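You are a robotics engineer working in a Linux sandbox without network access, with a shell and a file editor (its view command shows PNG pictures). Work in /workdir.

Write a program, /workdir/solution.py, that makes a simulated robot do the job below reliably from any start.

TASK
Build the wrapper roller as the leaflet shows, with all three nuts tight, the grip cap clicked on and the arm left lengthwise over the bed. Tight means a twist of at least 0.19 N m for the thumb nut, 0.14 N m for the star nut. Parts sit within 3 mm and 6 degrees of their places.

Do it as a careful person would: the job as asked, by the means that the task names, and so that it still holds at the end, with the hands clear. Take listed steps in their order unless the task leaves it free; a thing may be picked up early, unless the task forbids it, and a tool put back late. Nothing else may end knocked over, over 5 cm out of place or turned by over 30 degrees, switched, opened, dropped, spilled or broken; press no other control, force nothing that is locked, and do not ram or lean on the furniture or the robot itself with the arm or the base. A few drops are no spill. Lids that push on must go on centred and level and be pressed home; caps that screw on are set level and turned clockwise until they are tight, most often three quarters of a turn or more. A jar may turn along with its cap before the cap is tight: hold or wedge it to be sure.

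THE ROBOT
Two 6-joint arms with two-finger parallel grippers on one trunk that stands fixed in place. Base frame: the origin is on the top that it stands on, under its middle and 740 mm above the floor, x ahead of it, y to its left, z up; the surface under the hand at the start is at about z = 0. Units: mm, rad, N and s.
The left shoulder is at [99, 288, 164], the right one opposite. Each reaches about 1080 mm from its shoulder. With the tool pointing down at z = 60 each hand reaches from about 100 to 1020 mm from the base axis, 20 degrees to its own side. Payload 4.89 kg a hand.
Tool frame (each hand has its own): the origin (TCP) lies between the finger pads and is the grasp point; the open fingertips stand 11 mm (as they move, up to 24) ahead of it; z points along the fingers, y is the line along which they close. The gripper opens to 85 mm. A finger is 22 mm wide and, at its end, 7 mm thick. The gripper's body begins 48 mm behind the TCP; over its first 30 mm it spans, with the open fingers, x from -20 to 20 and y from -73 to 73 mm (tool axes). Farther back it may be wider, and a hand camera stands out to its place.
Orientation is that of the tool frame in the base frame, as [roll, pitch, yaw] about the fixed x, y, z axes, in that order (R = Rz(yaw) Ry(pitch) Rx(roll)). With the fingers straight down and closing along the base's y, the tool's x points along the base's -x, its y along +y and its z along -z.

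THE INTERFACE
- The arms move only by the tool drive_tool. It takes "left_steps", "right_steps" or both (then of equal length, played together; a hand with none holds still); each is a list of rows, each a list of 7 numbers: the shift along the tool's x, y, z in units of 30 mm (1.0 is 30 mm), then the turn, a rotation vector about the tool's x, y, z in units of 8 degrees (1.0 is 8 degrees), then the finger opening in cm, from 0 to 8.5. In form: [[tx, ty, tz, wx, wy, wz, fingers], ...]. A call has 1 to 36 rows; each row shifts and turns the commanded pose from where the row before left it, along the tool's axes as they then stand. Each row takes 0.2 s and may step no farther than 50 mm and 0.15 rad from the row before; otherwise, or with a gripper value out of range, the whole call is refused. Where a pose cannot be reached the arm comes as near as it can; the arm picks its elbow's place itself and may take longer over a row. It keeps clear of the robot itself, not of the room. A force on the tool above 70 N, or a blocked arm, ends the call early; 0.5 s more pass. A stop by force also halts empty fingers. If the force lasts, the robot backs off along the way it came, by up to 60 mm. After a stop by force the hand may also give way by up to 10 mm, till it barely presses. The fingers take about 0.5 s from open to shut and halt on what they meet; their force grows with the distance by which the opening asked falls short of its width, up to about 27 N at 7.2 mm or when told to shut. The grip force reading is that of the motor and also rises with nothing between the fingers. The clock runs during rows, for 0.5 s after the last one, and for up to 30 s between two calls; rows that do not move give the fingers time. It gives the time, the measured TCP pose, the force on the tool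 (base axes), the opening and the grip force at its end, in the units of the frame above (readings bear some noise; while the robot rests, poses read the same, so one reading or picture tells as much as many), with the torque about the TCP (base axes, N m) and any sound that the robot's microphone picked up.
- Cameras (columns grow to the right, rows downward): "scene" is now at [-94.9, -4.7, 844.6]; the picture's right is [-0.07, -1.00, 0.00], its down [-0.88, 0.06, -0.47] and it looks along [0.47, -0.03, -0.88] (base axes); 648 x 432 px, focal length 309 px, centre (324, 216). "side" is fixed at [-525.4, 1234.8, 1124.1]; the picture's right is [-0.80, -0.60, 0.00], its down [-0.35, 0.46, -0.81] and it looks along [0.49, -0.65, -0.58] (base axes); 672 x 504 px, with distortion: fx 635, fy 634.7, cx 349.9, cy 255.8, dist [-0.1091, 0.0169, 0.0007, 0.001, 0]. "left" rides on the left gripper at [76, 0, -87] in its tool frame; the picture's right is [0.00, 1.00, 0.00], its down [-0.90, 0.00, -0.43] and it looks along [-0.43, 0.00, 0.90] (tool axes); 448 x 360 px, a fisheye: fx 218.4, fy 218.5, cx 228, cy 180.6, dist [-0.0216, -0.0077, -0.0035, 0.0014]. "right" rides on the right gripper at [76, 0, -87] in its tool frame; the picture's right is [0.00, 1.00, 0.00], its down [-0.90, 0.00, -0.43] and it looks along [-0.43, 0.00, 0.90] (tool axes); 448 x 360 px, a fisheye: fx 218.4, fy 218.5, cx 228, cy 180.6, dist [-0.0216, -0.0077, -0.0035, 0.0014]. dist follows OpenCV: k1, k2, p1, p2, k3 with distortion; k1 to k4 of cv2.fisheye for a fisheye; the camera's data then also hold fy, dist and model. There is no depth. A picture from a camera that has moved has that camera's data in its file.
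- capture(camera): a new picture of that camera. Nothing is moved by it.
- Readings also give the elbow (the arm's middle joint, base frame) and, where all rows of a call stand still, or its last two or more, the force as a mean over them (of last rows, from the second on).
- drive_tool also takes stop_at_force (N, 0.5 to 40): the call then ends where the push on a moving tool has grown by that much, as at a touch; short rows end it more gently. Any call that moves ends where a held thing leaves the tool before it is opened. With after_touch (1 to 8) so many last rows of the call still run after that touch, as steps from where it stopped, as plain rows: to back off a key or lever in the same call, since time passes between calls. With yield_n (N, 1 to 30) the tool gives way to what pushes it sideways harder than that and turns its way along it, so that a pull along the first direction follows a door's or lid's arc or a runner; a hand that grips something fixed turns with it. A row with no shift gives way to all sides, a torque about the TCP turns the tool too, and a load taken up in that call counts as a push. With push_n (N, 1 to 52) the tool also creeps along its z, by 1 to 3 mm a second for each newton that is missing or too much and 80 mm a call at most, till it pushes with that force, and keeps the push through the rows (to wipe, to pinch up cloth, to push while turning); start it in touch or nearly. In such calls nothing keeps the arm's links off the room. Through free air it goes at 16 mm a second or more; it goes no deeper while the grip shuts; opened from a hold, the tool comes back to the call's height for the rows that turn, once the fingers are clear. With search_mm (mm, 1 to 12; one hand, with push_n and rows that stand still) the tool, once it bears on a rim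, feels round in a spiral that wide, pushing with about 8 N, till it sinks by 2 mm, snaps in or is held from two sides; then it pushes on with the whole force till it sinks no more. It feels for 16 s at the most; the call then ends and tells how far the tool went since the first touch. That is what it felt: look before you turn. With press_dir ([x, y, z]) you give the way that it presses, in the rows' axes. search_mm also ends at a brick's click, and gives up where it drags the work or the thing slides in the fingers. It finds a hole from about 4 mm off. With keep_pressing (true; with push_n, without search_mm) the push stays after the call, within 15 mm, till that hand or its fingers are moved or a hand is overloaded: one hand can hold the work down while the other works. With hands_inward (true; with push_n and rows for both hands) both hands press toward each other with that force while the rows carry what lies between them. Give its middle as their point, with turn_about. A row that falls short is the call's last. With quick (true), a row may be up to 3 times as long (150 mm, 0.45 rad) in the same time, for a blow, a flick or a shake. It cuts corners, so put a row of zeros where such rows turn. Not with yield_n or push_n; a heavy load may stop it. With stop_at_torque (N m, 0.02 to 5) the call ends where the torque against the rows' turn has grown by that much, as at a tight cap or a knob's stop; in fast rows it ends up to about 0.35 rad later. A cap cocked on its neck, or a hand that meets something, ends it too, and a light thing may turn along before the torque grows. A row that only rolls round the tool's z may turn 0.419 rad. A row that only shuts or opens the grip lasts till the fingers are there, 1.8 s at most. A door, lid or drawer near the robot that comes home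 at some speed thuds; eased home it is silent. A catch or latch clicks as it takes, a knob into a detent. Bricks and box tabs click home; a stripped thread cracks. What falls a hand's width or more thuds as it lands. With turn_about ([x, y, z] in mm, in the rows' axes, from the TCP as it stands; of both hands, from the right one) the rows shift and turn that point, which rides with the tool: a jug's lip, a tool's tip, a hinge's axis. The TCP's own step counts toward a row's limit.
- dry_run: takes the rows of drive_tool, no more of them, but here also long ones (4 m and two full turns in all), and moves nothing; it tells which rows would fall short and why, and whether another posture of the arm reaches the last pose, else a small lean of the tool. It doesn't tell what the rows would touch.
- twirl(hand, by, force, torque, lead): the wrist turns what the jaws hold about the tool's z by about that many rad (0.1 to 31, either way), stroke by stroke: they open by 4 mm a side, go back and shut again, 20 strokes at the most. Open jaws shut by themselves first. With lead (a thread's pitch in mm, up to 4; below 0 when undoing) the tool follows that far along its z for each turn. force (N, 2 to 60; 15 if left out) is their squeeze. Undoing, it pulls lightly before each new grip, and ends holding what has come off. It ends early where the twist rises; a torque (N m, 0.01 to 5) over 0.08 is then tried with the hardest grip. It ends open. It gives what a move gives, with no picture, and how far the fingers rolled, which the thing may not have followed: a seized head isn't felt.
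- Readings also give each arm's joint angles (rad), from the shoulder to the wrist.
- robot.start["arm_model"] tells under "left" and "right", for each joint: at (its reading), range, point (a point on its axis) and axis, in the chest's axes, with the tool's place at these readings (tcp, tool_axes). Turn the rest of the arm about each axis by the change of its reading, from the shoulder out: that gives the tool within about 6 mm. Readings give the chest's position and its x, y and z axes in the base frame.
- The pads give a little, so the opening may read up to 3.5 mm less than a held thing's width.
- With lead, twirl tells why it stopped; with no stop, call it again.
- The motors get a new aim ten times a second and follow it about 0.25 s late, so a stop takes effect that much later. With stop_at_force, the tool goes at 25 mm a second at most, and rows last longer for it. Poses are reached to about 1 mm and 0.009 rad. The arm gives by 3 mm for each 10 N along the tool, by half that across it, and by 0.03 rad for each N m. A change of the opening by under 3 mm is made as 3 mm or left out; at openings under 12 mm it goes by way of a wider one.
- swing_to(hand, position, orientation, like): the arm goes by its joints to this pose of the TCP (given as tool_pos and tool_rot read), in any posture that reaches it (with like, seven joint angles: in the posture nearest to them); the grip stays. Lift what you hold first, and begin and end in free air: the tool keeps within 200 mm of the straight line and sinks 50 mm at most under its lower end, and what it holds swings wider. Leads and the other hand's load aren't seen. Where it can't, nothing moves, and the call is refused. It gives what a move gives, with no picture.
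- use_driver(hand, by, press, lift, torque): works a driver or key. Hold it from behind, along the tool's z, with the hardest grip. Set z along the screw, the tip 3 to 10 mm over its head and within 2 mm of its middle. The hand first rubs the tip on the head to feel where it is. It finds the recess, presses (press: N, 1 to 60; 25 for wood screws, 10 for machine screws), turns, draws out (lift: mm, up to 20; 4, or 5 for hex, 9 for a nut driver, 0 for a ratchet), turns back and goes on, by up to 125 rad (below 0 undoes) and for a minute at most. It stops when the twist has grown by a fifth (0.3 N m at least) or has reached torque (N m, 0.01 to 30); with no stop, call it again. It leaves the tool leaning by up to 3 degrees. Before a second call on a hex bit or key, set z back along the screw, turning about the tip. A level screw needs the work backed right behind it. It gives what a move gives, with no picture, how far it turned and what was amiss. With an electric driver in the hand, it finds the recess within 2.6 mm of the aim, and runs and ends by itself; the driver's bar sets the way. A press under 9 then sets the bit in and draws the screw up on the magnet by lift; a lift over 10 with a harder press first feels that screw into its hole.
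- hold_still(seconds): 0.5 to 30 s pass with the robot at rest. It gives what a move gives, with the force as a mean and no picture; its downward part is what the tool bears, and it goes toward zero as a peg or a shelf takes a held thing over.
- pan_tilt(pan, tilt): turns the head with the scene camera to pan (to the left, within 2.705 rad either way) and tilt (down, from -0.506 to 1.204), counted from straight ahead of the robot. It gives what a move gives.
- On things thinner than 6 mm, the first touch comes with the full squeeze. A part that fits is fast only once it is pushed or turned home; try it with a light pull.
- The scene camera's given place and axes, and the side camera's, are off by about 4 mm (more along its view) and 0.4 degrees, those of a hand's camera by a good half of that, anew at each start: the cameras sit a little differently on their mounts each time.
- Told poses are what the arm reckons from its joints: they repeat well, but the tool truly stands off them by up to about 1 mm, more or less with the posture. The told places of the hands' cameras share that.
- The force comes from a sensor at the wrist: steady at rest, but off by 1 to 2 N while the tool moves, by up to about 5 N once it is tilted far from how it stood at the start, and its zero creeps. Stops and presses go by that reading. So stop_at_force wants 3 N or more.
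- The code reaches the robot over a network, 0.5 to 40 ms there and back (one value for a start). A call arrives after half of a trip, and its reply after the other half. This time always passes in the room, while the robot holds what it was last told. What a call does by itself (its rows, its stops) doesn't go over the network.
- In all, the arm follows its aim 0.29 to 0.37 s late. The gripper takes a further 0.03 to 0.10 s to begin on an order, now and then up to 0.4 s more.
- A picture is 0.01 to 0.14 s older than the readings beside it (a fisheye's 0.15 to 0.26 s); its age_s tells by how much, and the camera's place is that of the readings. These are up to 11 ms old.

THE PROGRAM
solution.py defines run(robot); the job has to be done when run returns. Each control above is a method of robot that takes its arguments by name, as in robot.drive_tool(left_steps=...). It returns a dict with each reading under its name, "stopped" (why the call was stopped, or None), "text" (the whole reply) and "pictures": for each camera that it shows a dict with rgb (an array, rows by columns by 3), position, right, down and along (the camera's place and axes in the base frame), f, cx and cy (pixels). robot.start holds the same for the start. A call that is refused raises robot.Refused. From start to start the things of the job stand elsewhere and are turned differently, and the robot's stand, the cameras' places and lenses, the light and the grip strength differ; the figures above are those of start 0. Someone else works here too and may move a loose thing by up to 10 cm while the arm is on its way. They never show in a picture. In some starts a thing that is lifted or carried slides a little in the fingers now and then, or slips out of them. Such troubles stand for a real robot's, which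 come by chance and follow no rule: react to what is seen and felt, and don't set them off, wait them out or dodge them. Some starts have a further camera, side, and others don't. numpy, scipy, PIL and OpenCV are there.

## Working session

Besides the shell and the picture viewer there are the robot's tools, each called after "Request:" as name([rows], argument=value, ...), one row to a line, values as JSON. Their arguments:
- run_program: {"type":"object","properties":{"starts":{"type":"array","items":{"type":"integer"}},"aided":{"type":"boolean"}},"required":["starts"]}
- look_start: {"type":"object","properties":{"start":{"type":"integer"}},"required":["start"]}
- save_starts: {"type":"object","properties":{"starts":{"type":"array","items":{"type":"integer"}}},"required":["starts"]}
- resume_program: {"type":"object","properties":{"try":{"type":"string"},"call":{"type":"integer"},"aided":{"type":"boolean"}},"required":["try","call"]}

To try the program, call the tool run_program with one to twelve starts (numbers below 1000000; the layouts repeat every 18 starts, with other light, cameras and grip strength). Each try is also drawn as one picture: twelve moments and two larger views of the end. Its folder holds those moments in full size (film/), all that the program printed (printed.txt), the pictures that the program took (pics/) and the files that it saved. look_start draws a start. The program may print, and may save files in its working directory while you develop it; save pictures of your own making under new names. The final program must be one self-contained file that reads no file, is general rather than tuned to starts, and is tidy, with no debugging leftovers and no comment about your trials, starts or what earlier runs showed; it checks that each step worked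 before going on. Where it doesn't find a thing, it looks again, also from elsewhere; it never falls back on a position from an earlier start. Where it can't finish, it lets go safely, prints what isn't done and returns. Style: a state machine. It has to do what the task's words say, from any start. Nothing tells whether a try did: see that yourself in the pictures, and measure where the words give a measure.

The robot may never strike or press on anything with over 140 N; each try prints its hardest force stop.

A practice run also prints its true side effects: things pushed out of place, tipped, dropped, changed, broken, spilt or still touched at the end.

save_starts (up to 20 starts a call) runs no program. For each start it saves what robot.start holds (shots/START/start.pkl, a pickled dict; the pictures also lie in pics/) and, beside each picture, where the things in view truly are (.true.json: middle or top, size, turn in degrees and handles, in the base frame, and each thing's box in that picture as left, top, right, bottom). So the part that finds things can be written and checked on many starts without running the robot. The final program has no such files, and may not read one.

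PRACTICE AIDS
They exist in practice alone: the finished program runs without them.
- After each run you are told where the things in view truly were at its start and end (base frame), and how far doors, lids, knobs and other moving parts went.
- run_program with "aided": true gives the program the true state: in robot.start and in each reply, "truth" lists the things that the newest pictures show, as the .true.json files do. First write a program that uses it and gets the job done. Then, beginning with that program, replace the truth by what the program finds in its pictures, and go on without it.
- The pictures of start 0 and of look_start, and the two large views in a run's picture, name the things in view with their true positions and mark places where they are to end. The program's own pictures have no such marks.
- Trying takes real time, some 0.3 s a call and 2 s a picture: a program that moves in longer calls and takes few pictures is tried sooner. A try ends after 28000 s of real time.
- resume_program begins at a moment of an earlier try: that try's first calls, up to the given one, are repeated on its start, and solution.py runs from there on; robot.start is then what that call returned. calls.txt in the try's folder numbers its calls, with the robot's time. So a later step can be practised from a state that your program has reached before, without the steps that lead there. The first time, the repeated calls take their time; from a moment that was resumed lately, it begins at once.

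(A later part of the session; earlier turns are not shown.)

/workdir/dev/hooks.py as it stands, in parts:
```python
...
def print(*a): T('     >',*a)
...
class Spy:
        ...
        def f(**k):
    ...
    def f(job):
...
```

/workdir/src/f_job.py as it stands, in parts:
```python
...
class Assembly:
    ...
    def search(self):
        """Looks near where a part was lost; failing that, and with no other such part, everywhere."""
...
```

```bash
cd /workdir && t(){ awk -v a=$2 -v b=$3 '$1>=a && $1<=b' runs/$1/trace.txt | cut -c1-${4:-170}; }; t 029_start23 122 134; t 029_start23 156 178 | grep -v "drive [0-9]*  \["; echo; t 029_start23 252 265;  grep "check_hold" runs/029_start23/trace.txt | cut -c1-110
```

```text
122   201    l drive 22  [596.5, 244.3, 85.6] F [-0.21, 0.05, 0.89] M [-0.05, -0.04, 0.0] w 48.5  
123   201    fit 27 pick q=0.85 seen=1.00 d= [-0.05  0.29  0.   -0.   -0.    0.  ] at [596.15 244.07   0.  ] -45.0
124   203    l drive 5  [596.4, 244.2, 57.3] F [-0.47, -0.3, -0.13] M [0.06, -0.01, 0.0] w 48.5  
125   205    l drive 9 {'force': 8} [595.6, 244.2, 25.0] F [-0.43, 0.29, 0.52] M [-0.06, -0.03, 0.01] w 48.5  
126   207    l drive 3  [595.5, 244.2, 25.1] F [-0.7, 0.02, 1.17] M [0.0, -0.04, 0.01] w 29.7  
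127   207    fit 28 pick q=0.67 seen=0.72 d= [-0.71  0.28  0.   -0.   -0.   -0.  ] at [595.45 244.35   0.  ] -45.0
128   209    l drive 8  [596.2, 244.1, 85.0] F [-0.43, -0.23, -0.25] M [0.02, -0.03, -0.03] w 29.7  
128   209 CARRY
129   213 INSERT
130   213    fit 29 check_hold q=0.69 seen=0.72 d= [-0.25  0.24 -0.    0.    0.   -0.  ] at [406.56 128.76  91.7 ] -43.0
130   213    fit 30 locate q=0.86 seen=0.86 d= [ 0.55 -0.12  0.    0.   -0.   -0.64] at [404.67 136.37  -0.15] -87.6
131   215    l drive 7  [403.8, 135.7, 91.5] F [-0.29, -0.26, -0.21] M [0.01, -0.04, 0.0] w 29.7  
132   219    l drive 20 {'force': 5} [405.0, 136.6, 69.0] F [-0.1, -0.2, 1.1] M [-0.02, 0.02, 0.0] w 29.7 row 15: TOUCH 
133   221    l drive 11 {'force': 5} [403.8, 136.1, 68.9] F [-0.1, -0.6, 0.4] M [0.11, -0.05, 0.01] w 29.7 row 7: TOUCH 
134   222    l drive 11 {'force': 5} [403.9, 136.1, 68.8] F [-0.3, 0.0, 0.4] M [-0.03, -0.06, -0.01] w 29.7 row 7: TOUCH 
156   262    l drive 12 {'force': 5} [403.5, 136.2, 68.3] F [0.5, -0.6, 0.4] M [0.08, -0.04, 0.0] w 29.7 row 8: TOUCH 
156   262   !! Setback the upper pivot collar stuck 4 mm above its seat
156   262      > INSERT: the upper pivot collar stuck 4 mm above its seat
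156   262 RECOVER
157   266    l drive 17 {'force': 15} [402.0, 136.3, 96.1] F [-0.64, 0.57, -0.89] M [-0.11, -0.07, -0.03] w 29.7  
157   266 CARRY
158   271 SET_DOWN
160   276    l drive 17 {'force': 4} [594.9, 244.9, 28.1] F [-0.2, 0.1, 0.4] M [-0.02, -0.06, 0.01] w 29.7 row 14: TOUCH 
162   279 ===== 2 upper pivot collar
162   279 SEARCH
168   286 loose [('colla', 599, 315, 0.72), ('star ', 375, -425, 0.79), ('beari', 193, -72, 0.81), ('beari', 189, 165, 0.74), ('wiper', 206, -329, 0.93), ('drum', 472, -4
168   286 ===== 2 upper pivot collar
169   286 PLAN left part [599.03 315.21  -0.  ] grasp [ 0.   0.  25.2  0.   0.   0. ] pick [  3.13 532.5    0.     0.    -3.13] goal [ 0.  0.  0.  0.  0. 60.] cpu 0.2
169   286 PICK
171   291    fit 31 pick q=0.82 seen=1.00 d= [-0.51  0.06  0.    0.   -0.   -0.  ] at [599.4  315.27   0.  ] -0.0
173   295    l drive 9 {'force': 8} [600.0, 314.8, 25.3] F [-0.12, -0.16, 0.11] M [0.03, -0.05, 0.0] w 48.5  
175   297    fit 32 pick q=0.79 seen=0.73 d= [ 0.53 -0.44  0.    0.   -0.   -0.  ] at [599.93 314.82   0.  ] -0.0
176   299 CARRY
177   304 INSERT
178   304    fit 33 check_hold q=0.73 seen=0.73 d= [-0.04 -0.02 -0.   -0.   -0.    0.  ] at [405.53 135.62  92.8 ] -27.2
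178   304    fit 34 locate q=0.89 seen=0.80 d= [ 0.66 -0.4   0.    0.   -0.    0.29] at [404.3  136.52  -0.15] -87.3

252   520 PLAN right part [188.55 164.81   0.  ] grasp [  0.     8.68  43.72 -25.07  25.07  87.44] pick [ 53.46 626.65  20.1   25.44 -49.57] goal [0. 0. 0. 0. 0. 0.] cpu 
252   520 PICK
253   527    r drive 34  [234.8, 164.4, 104.5] F [-0.57, -0.22, 0.78] M [0.0, -0.17, 0.02] w 29.7  
254   527    fit 49 pick q=0.68 seen=1.00 d= [ 0.16 -0.21 -0.   -0.    0.   -0.06] at [188.71 164.6   -0.  ] -90.7
255   529    r drive 5  [217.0, 164.2, 75.7] F [0.52, 0.89, 1.2] M [-0.11, 0.01, 0.07] w 29.7  
256   532    r drive 11 {'force': 8} [198.1, 164.7, 43.7] F [0.65, 0.99, 0.86] M [-0.1, 0.03, 0.08] w 29.7  
257   533    r drive 3  [198.2, 164.6, 43.8] F [0.25, 1.18, 1.3] M [-0.12, -0.02, 0.08] w 13.9  
258   533    fit 50 pick q=0.55 seen=0.37 d= [ 0.06 -0.45  0.   -0.   -0.    0.33] at [188.76 164.15  -0.  ] -90.4
259   536    r drive 9  [226.6, 163.9, 103.3] F [-0.68, 0.51, 0.13] M [-0.07, -0.09, 0.04] w 13.9  
259   536 CARRY
260   541 INSERT
261   541    fit 51 check_hold q=0.51 seen=0.35 d= [ 1.42  0.75  0.   -0.    0.   -0.11] at [434.17 -99.83  80.65] -87.2
261   541    fit 52 locate q=0.71 seen=0.54 d= [ 0.5   0.17  0.   -0.    0.   -0.47] at [402.49 137.43  17.85] -86.5
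262   544    r drive 8  [427.4, -99.5, 95.9] F [-0.38, 0.92, 1.17] M [-0.13, -0.16, 0.11] w 13.9  
263   548    r drive 22 {'force': 5} [428.2, -100.1, 67.4] F [-0.4, 1.0, 1.3] M [-0.13, -0.04, 0.09] w 13.9 row 19: TOUCH 
264   550    r drive 10 {'force': 5} [427.8, -100.0, 67.2] F [-0.4, 1.2, 1.2] M [-0.15, -0.16, 0.05] w 13.9 row 7: TOUCH 
265   552    r drive 10 {'force': 5} [427.1, -99.5, 67.4] F [-0.4, 1.5, 1.3] M [-0.23, -0.17, 0.08] w 13.9 row 7: TOUCH 
 87   138    fit 17 check_hold q=0.74 seen=0.72 d= [ 0.03  0.07 -0.   -0.   -0.   -0.01] at [403.88 136.47  93
105   167    fit 24 check_hold q=0.77 seen=0.32 d= [ 0.24 -0.29 -0.39  0.1  -0.4  -0.02] at [404.55 137.35  92
130   213    fit 29 check_hold q=0.69 seen=0.72 d= [-0.25  0.24 -0.    0.    0.   -0.  ] at [406.56 128.76  91
178   304    fit 33 check_hold q=0.73 seen=0.73 d= [-0.04 -0.02 -0.   -0.   -0.    0.  ] at [405.53 135.62  92
195   339    fit 39 check_hold q=0.74 seen=0.93 d= [-0.02  0.08 -0.    0.   -0.   -0.21] at [403.44 135.77  96
244   500    fit 45 check_hold q=0.41 seen=0.25 d= [ 0.28  0.02  0.   -0.    0.    0.09] at [426.65  81.15  79
261   541    fit 51 check_hold q=0.51 seen=0.35 d= [ 1.42  0.75  0.   -0.    0.   -0.11] at [434.17 -99.83  80
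313   665    fit 55 check_hold q=0.46 seen=0.30 d= [-0.1 -0.   0.  -0.   0.   0.1] at [436.86 -99.38  79.29] -
344   707    fit 61 check_hold q=0.91 seen=0.41 d= [ 0.15 -0.2  -0.   -0.    0.    0.48] at [440.97  15.07  76
360   744    fit 67 check_hold q=0.51 seen=0.74 d= [ 0.01 -0.12 -0.   -0.    0.    0.16] at [370.84 -10.13  84
377   785    fit 73 check_hold q=0.75 seen=0.81 d= [-0.14  0.29 -0.    0.    0.    0.18] at [409.44  86.69 101
393   820    fit 79 check_hold q=0.83 seen=0.80 d= [-0.   -0.08 -0.   -0.   -0.   -0.01] at [ 424.1 -102.3   9
409   852    fit 85 check_hold q=0.59 seen=0.68 d= [-0.1  -0.31 -0.    0.    0.   -0.01] at [430.61  86.8   99
460  1013    fit 91 check_hold q=0.50 seen=0.75 d= [-0.69 -0.49  0.    0.    0.   -0.  ] at [443.81 -97.43  98
```

```bash
cd /workdir && grep -H "check_hold" runs/029*/trace.txt | python3 -c "
import sys,re
for l in sys.stdin:
    d=[float(x) for x in re.search(r'd= \[(.*?)\]',l)[1].split()]
    if max(map(abs,d[:3]))>0.65: print(l[9:16],re.sub(r'\s+',' ',l[27:140]))
"; t(){ awk -v a=$2 -v b=$3 '$1>=a && $1<=b' runs/$1/trace.txt | cut -c1-${4:-170}; }; t 029_start23 519 531; python3 - <<'E'
import glob,json,numpy as np,cv2
fs=sorted(glob.glob('runs/029_start23/pics/*.png'),key=lambda f:int(f.split('/')[-1].split('_')[0]))
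calls=[l.split() for l in open('runs/029_start23/calls.txt')]
caps=[int(c[0]) for c in calls if c[-1]=='capture']
print(len(caps),len(fs))
E
cat > pics.py <<'E'
# pics.py RUN call call ... [full] : crops of the pictures taken at these calls
import sys,glob,cv2,numpy as np
run=glob.glob(f'runs/{sys.argv[1]}*')[0]
fs=sorted((f for f in glob.glob(run+'/pics/*.png') if 'left' in f or 'right' in f),key=lambda f:int(f.split('/')[-1].split('_')[0]))
caps=[int(l.split()[0]) for l in open(run+'/calls.txt') if l.split()[-1]=='capture']
m=dict(zip(caps[::-1],fs[::-1]))
ims=[cv2.imread(m[min(m,key=lambda c:abs(c-int(i)))]) for i in sys.argv[2:] if i!='full']
ims=[i if 'full' in sys.argv else cv2.resize(i[125:255,163:293],None,fx=2.4,fy=2.4,interpolation=cv2.INTER_CUBIC) for i in ims]
n=min(3 if 'full' in sys.argv else 4,len(ims))
while len(ims)%n: ims.append(ims[0]*0)
cv2.imwrite('v/a.png',np.vstack([np.hstack(ims[i:i+n]) for i in range(0,len(ims),n)]))
E
python3 pics.py 029_start23 127 130 258 261
```

```text
start19 196 417 fit 40 check_hold q=0.53 seen=0.29 d= [ 0.73 -0.33 0. 0. 0. 0.14] at [377.03 -23.13 80.64
start19 211 447 fit 46 check_hold q=0.49 seen=0.30 d= [-0.31 0.75 0. -0. 0. -0. ] at [ 392.4 -201.71 77
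start19 242 514 fit 58 check_hold q=0.54 seen=0.73 d= [-0.81 0.58 -0. -0. 0. 1.33] at [ 322.25 -115.39 83
start19 362 731 fit 82 check_hold q=0.64 seen=0.73 d= [-0.57 -0.98 -0. -0. 0. 0. ] at [383.92 -15.36 96.7 
start19 413 895 fit 88 check_hold q=0.60 seen=0.69 d= [-1.12 0.03 0. 0. 0. -0.01] at [ 401.61 -198.67 98
start19 502 1144 fit 100 check_hold q=0.71 seen=0.73 d= [ 0.67 0.23 0. 0. -0. 0.01] at [ 385.68 -253.09 15
start20 200 443 fit 41 check_hold q=0.52 seen=0.44 d= [ 0.14 0.95 0. -0. -0. 0.09] at [432.77 -71.33 78.47
start21 195 407 fit 41 check_hold q=0.64 seen=0.51 d= [-0.92 0.26 -0. -0. 0. -0.05] at [427.23 38.07 78.23
start23 261 541 fit 51 check_hold q=0.51 seen=0.35 d= [ 1.42 0.75 0. -0. 0. -0.11] at [434.17 -99.83 80.65
start23 460 1013 fit 91 check_hold q=0.50 seen=0.75 d= [-0.69 -0.49 0. 0. 0. -0. ] at [443.81 -97.43 98.7 
start24 222 472 fit 47 check_hold q=0.44 seen=0.32 d= [ 0.93 -0.01 0. -0. -0. 0.26] at [378.83 -93.03 81.1 
start24 265 564 fit 60 check_hold q=0.55 seen=0.72 d= [-1.06 0.66 -0. 0. 0. -0.07] at [322.07 0.79 83.25
519  1183    fit 93 locate q=0.74 seen=0.62 d= [ 0.73  0.02  0.    0.    0.   -0.89] at [403.51 137.51  17.85] -85.6
519  1183    fit 94 shows_seated q=0.72 seen=1.00 d= [-0.19  0.02  0.28 -0.03  0.   -0.  ] at [443.71 -97.7   57.64] 139.3
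519  1183      > off seat [  -0.51    0.17    0.28   -0.01    0.04 -135.04]
519  1183 ===== 12 handle collar
521  1190 PLAN left part [595.13 245.89  -0.  ] grasp [ 4.04  0.   27.66  0.   25.    0.  ] pick [  1.2  624.53  22.23 -11.75  26.48] goal [ 0.  0.  0.  0.  0. 30.] cpu 1
521  1190 PICK
522  1196    l drive 22  [623.1, 262.0, 87.6] F [0.03, 0.2, -0.39] M [-0.01, 0.03, 0.02] w 48.5  
523  1196    fit 95 pick q=0.82 seen=1.00 d= [ 0.21 -0.34 -0.    0.    0.    0.  ] at [595.33 245.55  -0.  ] 30.0
524  1198    l drive 5  [611.7, 254.8, 59.9] F [-0.55, 0.18, -0.48] M [-0.02, -0.03, 0.03] w 48.5  
525  1200    l drive 10 {'force': 8} [598.9, 247.9, 27.3] F [-0.1, 0.62, -0.36] M [-0.09, 0.0, 0.04] w 48.5  
526  1202    l drive 3  [598.7, 247.9, 27.4] F [-0.11, 0.6, -0.41] M [-0.09, 0.0, 0.04] w 31.7  
527  1202    fit 96 pick q=0.79 seen=0.90 d= [-0.48  0.07 -0.    0.   -0.   -0.  ] at [594.85 245.61  -0.  ] 30.0
528  1204    l drive 9  [616.4, 258.9, 87.7] F [-0.93, 0.2, -1.44] M [-0.08, -0.02, 0.03] w 31.7  
528  1204 CARRY
529  1207    l drive 36  [517.6, 194.2, 128.9] F [-0.4, 0.1, -1.0] M [-0.03, 0.02, 0.0] w 0.0 row 10: the held thing left the tool [cmd=meas] 
529  1207   !! Setback the left arm did not get there (stopped in row 10 (left hand): the held thing left the tool; the commanded pose is now the measured one)
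529  1207      > CARRY: the left arm did not get there (stopped in row 10 (left hand): the held thing left the tool; the commanded pose is now the measured one)
529  1207 RECOVER
530  1208    l drive 3  [517.5, 194.2, 129.0] F [-0.18, 0.14, -1.18] M [-0.03, 0.04, 0.0] w 5.9  
531  1210    l drive 7  [543.9, 201.2, 188.8] F [-0.38, -0.21, -1.12] M [0.02, 0.0, -0.02] w 5.9  
531  1210 ===== 12 handle collar
531  1210 SEARCH
195 199
```

View /workdir/v/a.png

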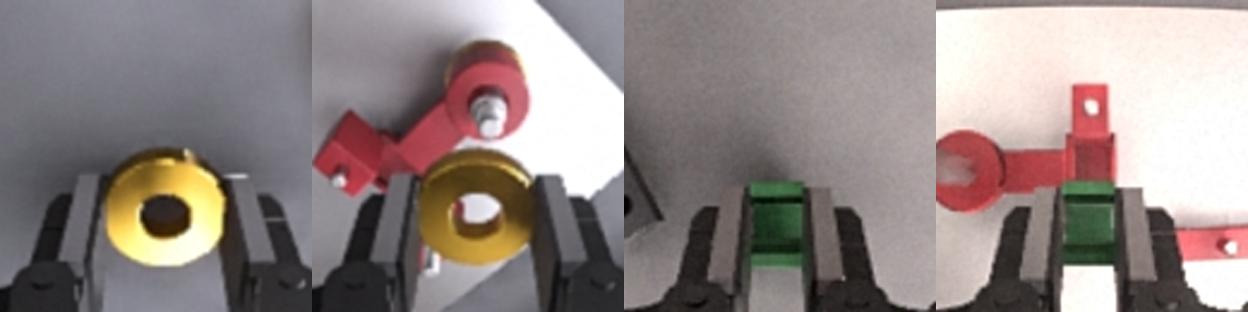

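```bash
cd /workdir && ls && wc -l src/*.py && cat src/a_head.py src/b_shapes.py
```

```text
arm_dims.pkl
crop.py
dev
dims.py
dims2.py
dryplan.py
ev1.pkl
ev1.py
ev2.py
fits.py
lay.py
leaf.py
lib.py
mk.py
mont.py
ortho.py
pack.py
pics
pics.py
runs
sheet.py
shots
solution.py
src
src_bak_025
start0
sub.py
summ.py
t1.py
t2.py
up.py
v
   84 src/a_head.py
  243 src/b_shapes.py
  504 src/c_vision.py
  276 src/d_motion.py
  232 src/e_plan.py
  471 src/f_job.py
 1810 total
"""Builds the wrapper roller with a two-armed robot.

The program is a state machine (class Assembly). It surveys the table with the hand cameras,
calibrates them on the swing arm, and then takes each part through FIND, PICK, CARRY, INSERT,
FASTEN and VERIFY, in the order of the leaflet. Things are located by laying the edges of
measured models on the pictures. Units: mm, rad, N. A pose is a 4 x 4 matrix in the base frame.
"""
import copy
import enum
import functools
import itertools
import math
from dataclasses import dataclass, field

import cv2
import numpy as np
from scipy.ndimage import gaussian_filter1d
from scipy.spatial.distance import cdist
from scipy.spatial.transform import Rotation

DEG = math.pi / 180
SIDES = ("left", "right")


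class Setback(Exception):
    """Something did not go as planned."""


# ---------------------------------------------------------------------------------------------
# Poses
# ---------------------------------------------------------------------------------------------

def shift(x=0.0, y=0.0, z=0.0):
    pose = np.eye(4)
    pose[:3, 3] = x, y, z
    return pose


def turn(x=0.0, y=0.0, z=0.0):
    pose = np.eye(4)
    pose[:3, :3] = cv2.Rodrigues(np.array([x, y, z], float))[0]
    return pose


def place(x, y, z=0.0, yaw=0.0):
    return shift(x, y, z) @ turn(z=yaw)


def inverse(pose):
    back = np.eye(4)
    back[:3, :3] = pose[:3, :3].T
    back[:3, 3] = -pose[:3, 3] @ pose[:3, :3]
    return back


def apply(pose, points):
    return np.asarray(points, float) @ pose[:3, :3].T + pose[:3, 3]


def raised(pose, height):
    return shift(z=height) @ pose


def rotation_of(pose):
    return Rotation.from_matrix(pose[:3, :3]).as_rotvec()


def yaw_of(pose):
    return math.atan2(pose[1, 0], pose[0, 0])


def tilt_of(pose):
    return math.acos(np.clip(pose[2, 2], -1, 1))


def wrap(angle):
    return (angle + math.pi) % (2 * math.pi) - math.pi


def apart(a, b):
    """Distance between two poses, seen from above."""
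    return float(np.hypot(*(a[:2, 3] - b[:2, 3])))


# ---------------------------------------------------------------------------------------------
# Shapes
# ---------------------------------------------------------------------------------------------

def spread(low, high, step):
    count = max(2, int((high - low) / step))
    return low + (high - low) * (np.arange(count) + 0.5) / count


class Box:
    """A box along the axes of its frame."""

    def __init__(self, xs, ys, zs):
        self.low, self.high = np.sort(np.array([xs, ys, zs], float), axis=1).T

    def edges(self, eye, step):
        for a in range(3):
            b, c = (a + 1) % 3, (a + 2) % 3
            along = spread(self.low[a], self.high[a], step)
            for side_b, side_c in itertools.product((self.low, self.high), repeat=2):
                points = np.empty((len(along), 3))
                points[:, a], points[:, b], points[:, c] = along, side_b[b], side_c[c]
                yield points, np.tile(np.eye(3)[a], (len(along), 1))

    def hides(self, points, eye):
        way = eye - points + 1e-9
        a, b = (self.low + 0.02 - points) / way, (self.high - 0.02 - points) / way
        enter, leave = np.minimum(a, b).max(1), np.maximum(a, b).min(1)
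        return (enter < leave) & (leave > 0) & (enter < 1)

    def distance(self, points):
        out = np.maximum(self.low - points, points - self.high)
        return np.linalg.norm(np.maximum(out, 0), axis=1) + np.minimum(out.max(1), 0)


class Cylinder:
    """A cylinder along the z axis of its frame, with or without a bore."""

    def __init__(self, radius, zs, at=(0, 0), bore=0.0):
        self.radius, (self.low, self.high), self.bore = radius, zs, bore
        self.at = np.array(at, float)

    def ring(self, radius, z, step):
        a = np.linspace(0, 2 * math.pi, max(16, int(2 * math.pi * radius / step)), endpoint=False)
        points = np.c_[self.at + radius * np.c_[np.cos(a), np.sin(a)], np.full(len(a), z)]
        return points, np.c_[-np.sin(a), np.cos(a), 0 * a]

    def mouth(self, eye, step):
        return self.ring(self.bore, self.high if eye[2] > self.low else self.low, step)

    def edges(self, eye, step):
        yield self.ring(self.radius, self.low, step)
        yield self.ring(self.radius, self.high, step)
        if self.bore:
            yield self.mouth(eye, step)
        to_eye = eye[:2] - self.at
        heading = math.atan2(to_eye[1], to_eye[0])
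        half = math.acos(min(1.0, self.radius / (np.hypot(*to_eye) + 1e-9)))
        z = spread(self.low, self.high, step)
        for a in (heading - half, heading + half):
            foot = self.at + self.radius * np.array([math.cos(a), math.sin(a)])
            yield np.c_[np.tile(foot, (len(z), 1)), z], np.tile([0.0, 0.0, 1.0], (len(z), 1))

    def hides(self, points, eye):
        way, out = eye - points + 1e-9, points[:, :2] - self.at
        a, b = (way[:, :2] ** 2).sum(1), (out * way[:, :2]).sum(1)
        room = b * b - a * ((out ** 2).sum(1) - (self.radius - 0.02) ** 2)
        root = np.sqrt(np.maximum(room, 0))
        low, high = [(z - points[:, 2]) / way[:, 2] for z in (self.low + 0.02, self.high - 0.02)]
        enter = np.maximum((-b - root) / a, np.minimum(low, high))
        leave = np.minimum((-b + root) / a, np.maximum(low, high))
        return (room > 0) & (enter < leave) & (leave > 0) & (enter < 1)

    def distance(self, points):
        out = np.c_[np.linalg.norm(points[:, :2] - self.at, axis=1) - self.radius,
                    np.maximum(self.low - points[:, 2], points[:, 2] - self.high)]
        return np.linalg.norm(np.maximum(out, 0), axis=1) + np.minimum(out.max(1), 0)


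class Hole(Cylinder):
    """A hole through another solid: only its mouth shows."""

    def __init__(self, radius, zs, at=(0, 0)):
        super().__init__(0.0, zs, at, bore=radius)

    def edges(self, eye, step):
        yield self.mouth(eye, step)

    def hides(self, points, eye):
        return np.zeros(len(points), bool)


class Star(Cylinder):
    """A cylinder with six lobes, one of them on the x axis."""

    def __init__(self, radius, zs, lobe, bore):
        super().__init__(radius - lobe, zs, bore=bore)
        self.lobe = lobe

    def edges(self, eye, step):
        a = np.linspace(0, 2 * math.pi, max(36, int(7 * self.radius / step)), endpoint=False)
        rim = (self.radius + self.lobe * (1 + np.cos(6 * a))) * np.exp(1j * a)
        way = np.roll(rim, -1) - np.roll(rim, 1)
        way /= abs(way)
        z = self.high if eye[2] > self.low else self.low
        yield np.c_[rim.real, rim.imag, np.full(len(a), z)], np.c_[way.real, way.imag, 0 * a]
        yield self.mouth(eye, step)

    def distance(self, points):
        return super().distance(points) - self.lobe


class Balls:
    """Balls, as rows of x, y, z and radius; only to keep clear of."""

    def __init__(self, balls):
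        self.balls = balls

    def distance(self, points):
        return (cdist(points, self.balls[:, :3]) - self.balls[:, 3]).min(1)


class Shape:
    """A rigid group of solids, kept as pairs of a frame and the solids that lie in it."""

    def __init__(self, *solids, groups=()):
        self.groups = ([(np.eye(4), solids)] if solids else []) + list(groups)

    def __add__(self, other):
        return Shape(groups=self.groups + other.groups)

    def at(self, pose):
        return Shape(groups=[(pose @ frame, solids) for frame, solids in self.groups])

    def hides(self, points, eye):
        hidden = np.zeros(len(points), bool)
        for frame, solids in self.groups:
            back = inverse(frame)
            local, local_eye = apply(back, points), apply(back, eye)
            for solid in solids:
                hidden |= solid.hides(local, local_eye)
        return hidden

    def distance(self, points):
        nearest = np.full(len(points), np.inf)
        for frame, solids in self.groups:
            local = apply(inverse(frame), points)
            for solid in solids:
                nearest = np.minimum(nearest, solid.distance(local))
        return nearest

    def edges(self, eye, step):
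        """Points on all edges, their directions, and the number of the edge of each."""
        points, ways = [], []
        for frame, solids in self.groups:
            local_eye = apply(inverse(frame), eye)
            for solid in solids:
                for on, way in solid.edges(local_eye, step):
                    points.append(apply(frame, on))
                    ways.append(way @ frame[:3, :3].T)
        numbers = np.repeat(np.arange(len(points)), [len(on) for on in points])
        return np.vstack(points), np.vstack(ways), numbers

    def points(self, step=8.0):
        """Points all over the outside, as seen from above and from below."""
        return np.vstack([self.edges(np.array(eye), step)[0] for eye in ([1e3, 0, 1e3], [0, 1e3, -1e3])])


# ---------------------------------------------------------------------------------------------
# The parts. An upright part has its origin in the middle of its foot. The swing arm has its
# origin under the hub, x toward the handle post and y toward the rear bar. The bed has its
# origin on the table under the pivot stud, and x along its length.
# ---------------------------------------------------------------------------------------------

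BED_TOP, BED_LENGTH, BED_WIDTH = 10.0, 380.0, 150.0
PIVOT_INSET, PIVOT_SHOULDER, PIVOT_TOP = 35.0, 48.3, 61.0
FORKS, FORK_TOP, POCKET_FLOOR = (52.1, 238.1), 29.5, 3.0
PIN_Y, STUD_TOP = 22.0, 48.7
MIDDLE, BAR_Y, BAR_TOP, WIPER_PIN_TOP = 145.1, 31.0, 13.0, 26.4
POST, BOSS_TOP, HANDLE_FOOT, POST_SHOULDER, POST_TOP = 290.1, 12.5, 14.0, 97.4, 107.0
HUB_TOP, ARM_ON_STAND = 21.0, 12.0
DRUM_RADIUS, DRUM_ON_STAND = 19.3, 27.3


def swing_arm():
    solids = [Cylinder(14.8, (0, HUB_TOP), bore=6.6),
              Box((12, FORKS[0] - 9), (-9, 9), (0, 6)),
              Box((FORKS[1] + 9, POST - 13), (-9, 9), (0, 6)),
              Box((FORKS[0] + 7.4, FORKS[1] - 7.4), (BAR_Y - 6.7, BAR_Y + 6.9), (0, BAR_TOP)),
              Cylinder(16.9, (0, BOSS_TOP), (POST, 0)),
              Cylinder(6, (BOSS_TOP - 2, POST_SHOULDER), (POST, 0)),
              Cylinder(3, (POST_SHOULDER - 2, POST_TOP), (POST, 0))]
    for x, side in itertools.product(FORKS, (-1, 1)):
        solids += [Box((x - 7, x + 7), (11.7 * side, 31.7 * side), (0, FORK_TOP)),
                   Box((x + 7.3 * side, x + 10.3 * side), (-16, 16), (0, 6)),
                   Cylinder(2.6, (FORK_TOP - 2, STUD_TOP if side > 0 else 37.5), (x, PIN_Y * side))]
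    solids += [Cylinder(2.9, (BAR_TOP - 2, WIPER_PIN_TOP), (MIDDLE + x, BAR_Y)) for x in (-40, 40)]
    return Shape(*solids)


@dataclass(eq=False)
class Kind:
    """A kind of part: how many there are, what it looks like and how it may lie on the table."""
    name: str
    count: int
    shape: Shape
    colour: str
    fold: int                      # it looks alike this many times in a turn about z; 0 if round
    rests: list                    # poses in which it can lie on the table, the usual one first
    hull: np.ndarray = field(init=False)

    def __post_init__(self):
        self.hull = self.shape.points()

    def middle(self):
        return (self.hull.min(0) + self.hull.max(0)) / 2


UPRIGHT = np.eye(4)
PLATE = Shape(Box((-PIVOT_INSET, BED_LENGTH - PIVOT_INSET), (-BED_WIDTH / 2, BED_WIDTH / 2),
                  (0, BED_TOP)))
PIVOT = Shape(Cylinder(5.9, (BED_TOP - 2, PIVOT_SHOULDER)), Cylinder(3.8, (46, PIVOT_TOP)))
LEAFLET = Shape(Box((0, 2), (-210, 210), (0, 303))).at(turn(y=30 * DEG))
KINDS = {kind.name: kind for kind in (
    Kind("swing arm", 1, swing_arm(), "red", 1, [shift(z=ARM_ON_STAND)]),
    Kind("collar", 3, Shape(Cylinder(15.7, (0, 8), bore=6.5)), "yellow", 0, [UPRIGHT]),
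    Kind("star nut", 1, Shape(Star(14.7, (7, 17), 1.2, 4.1)), "dark", 6, [UPRIGHT]),
    Kind("bearing block", 2, Shape(Box((-7, 7), (-11, -6.5), (0, 26.5)),
                                   Box((-7, 7), (6.5, 11), (0, 26.5)),
                                   Box((-7, 7), (-9, 9), (0, 4.6))), "green", 2, [UPRIGHT]),
    Kind("wiper", 1, Shape(Box((-64.8, 64.8), (-7, 7), (0, 26)),
                           *[Hole(3.6, (0, 26), (x, 0)) for x in (-40, 40)]), "blue", 2, [UPRIGHT]),
    Kind("drum", 1, Shape(Cylinder(19, (-79.6, 79.6)), Cylinder(4.5, (-99, 99))).at(turn(y=90 * DEG)),
         "grey", 2, [shift(z=DRUM_ON_STAND)]),
    Kind("cover", 2, Shape(Box((-7.7, 7.7), (-32, 32), (0, 10)),
                           *[Hole(3.4, (0, 10), (0, y)) for y in (-PIN_Y, PIN_Y)]), "dark", 2, [UPRIGHT]),
    Kind("thumb nut", 2, Shape(Cylinder(12.8, (6, 15), bore=3.1)), "grey", 0, [UPRIGHT]),
    Kind("grip", 1, Shape(Cylinder(15.8, (0, 75), bore=6.5)), "brown", 0, [UPRIGHT]),
    Kind("cap", 1, Shape(Cylinder(11.9, (0, 11.6))), "red", 0, [UPRIGHT]),
)}


ARM = KINDS["swing arm"]
```

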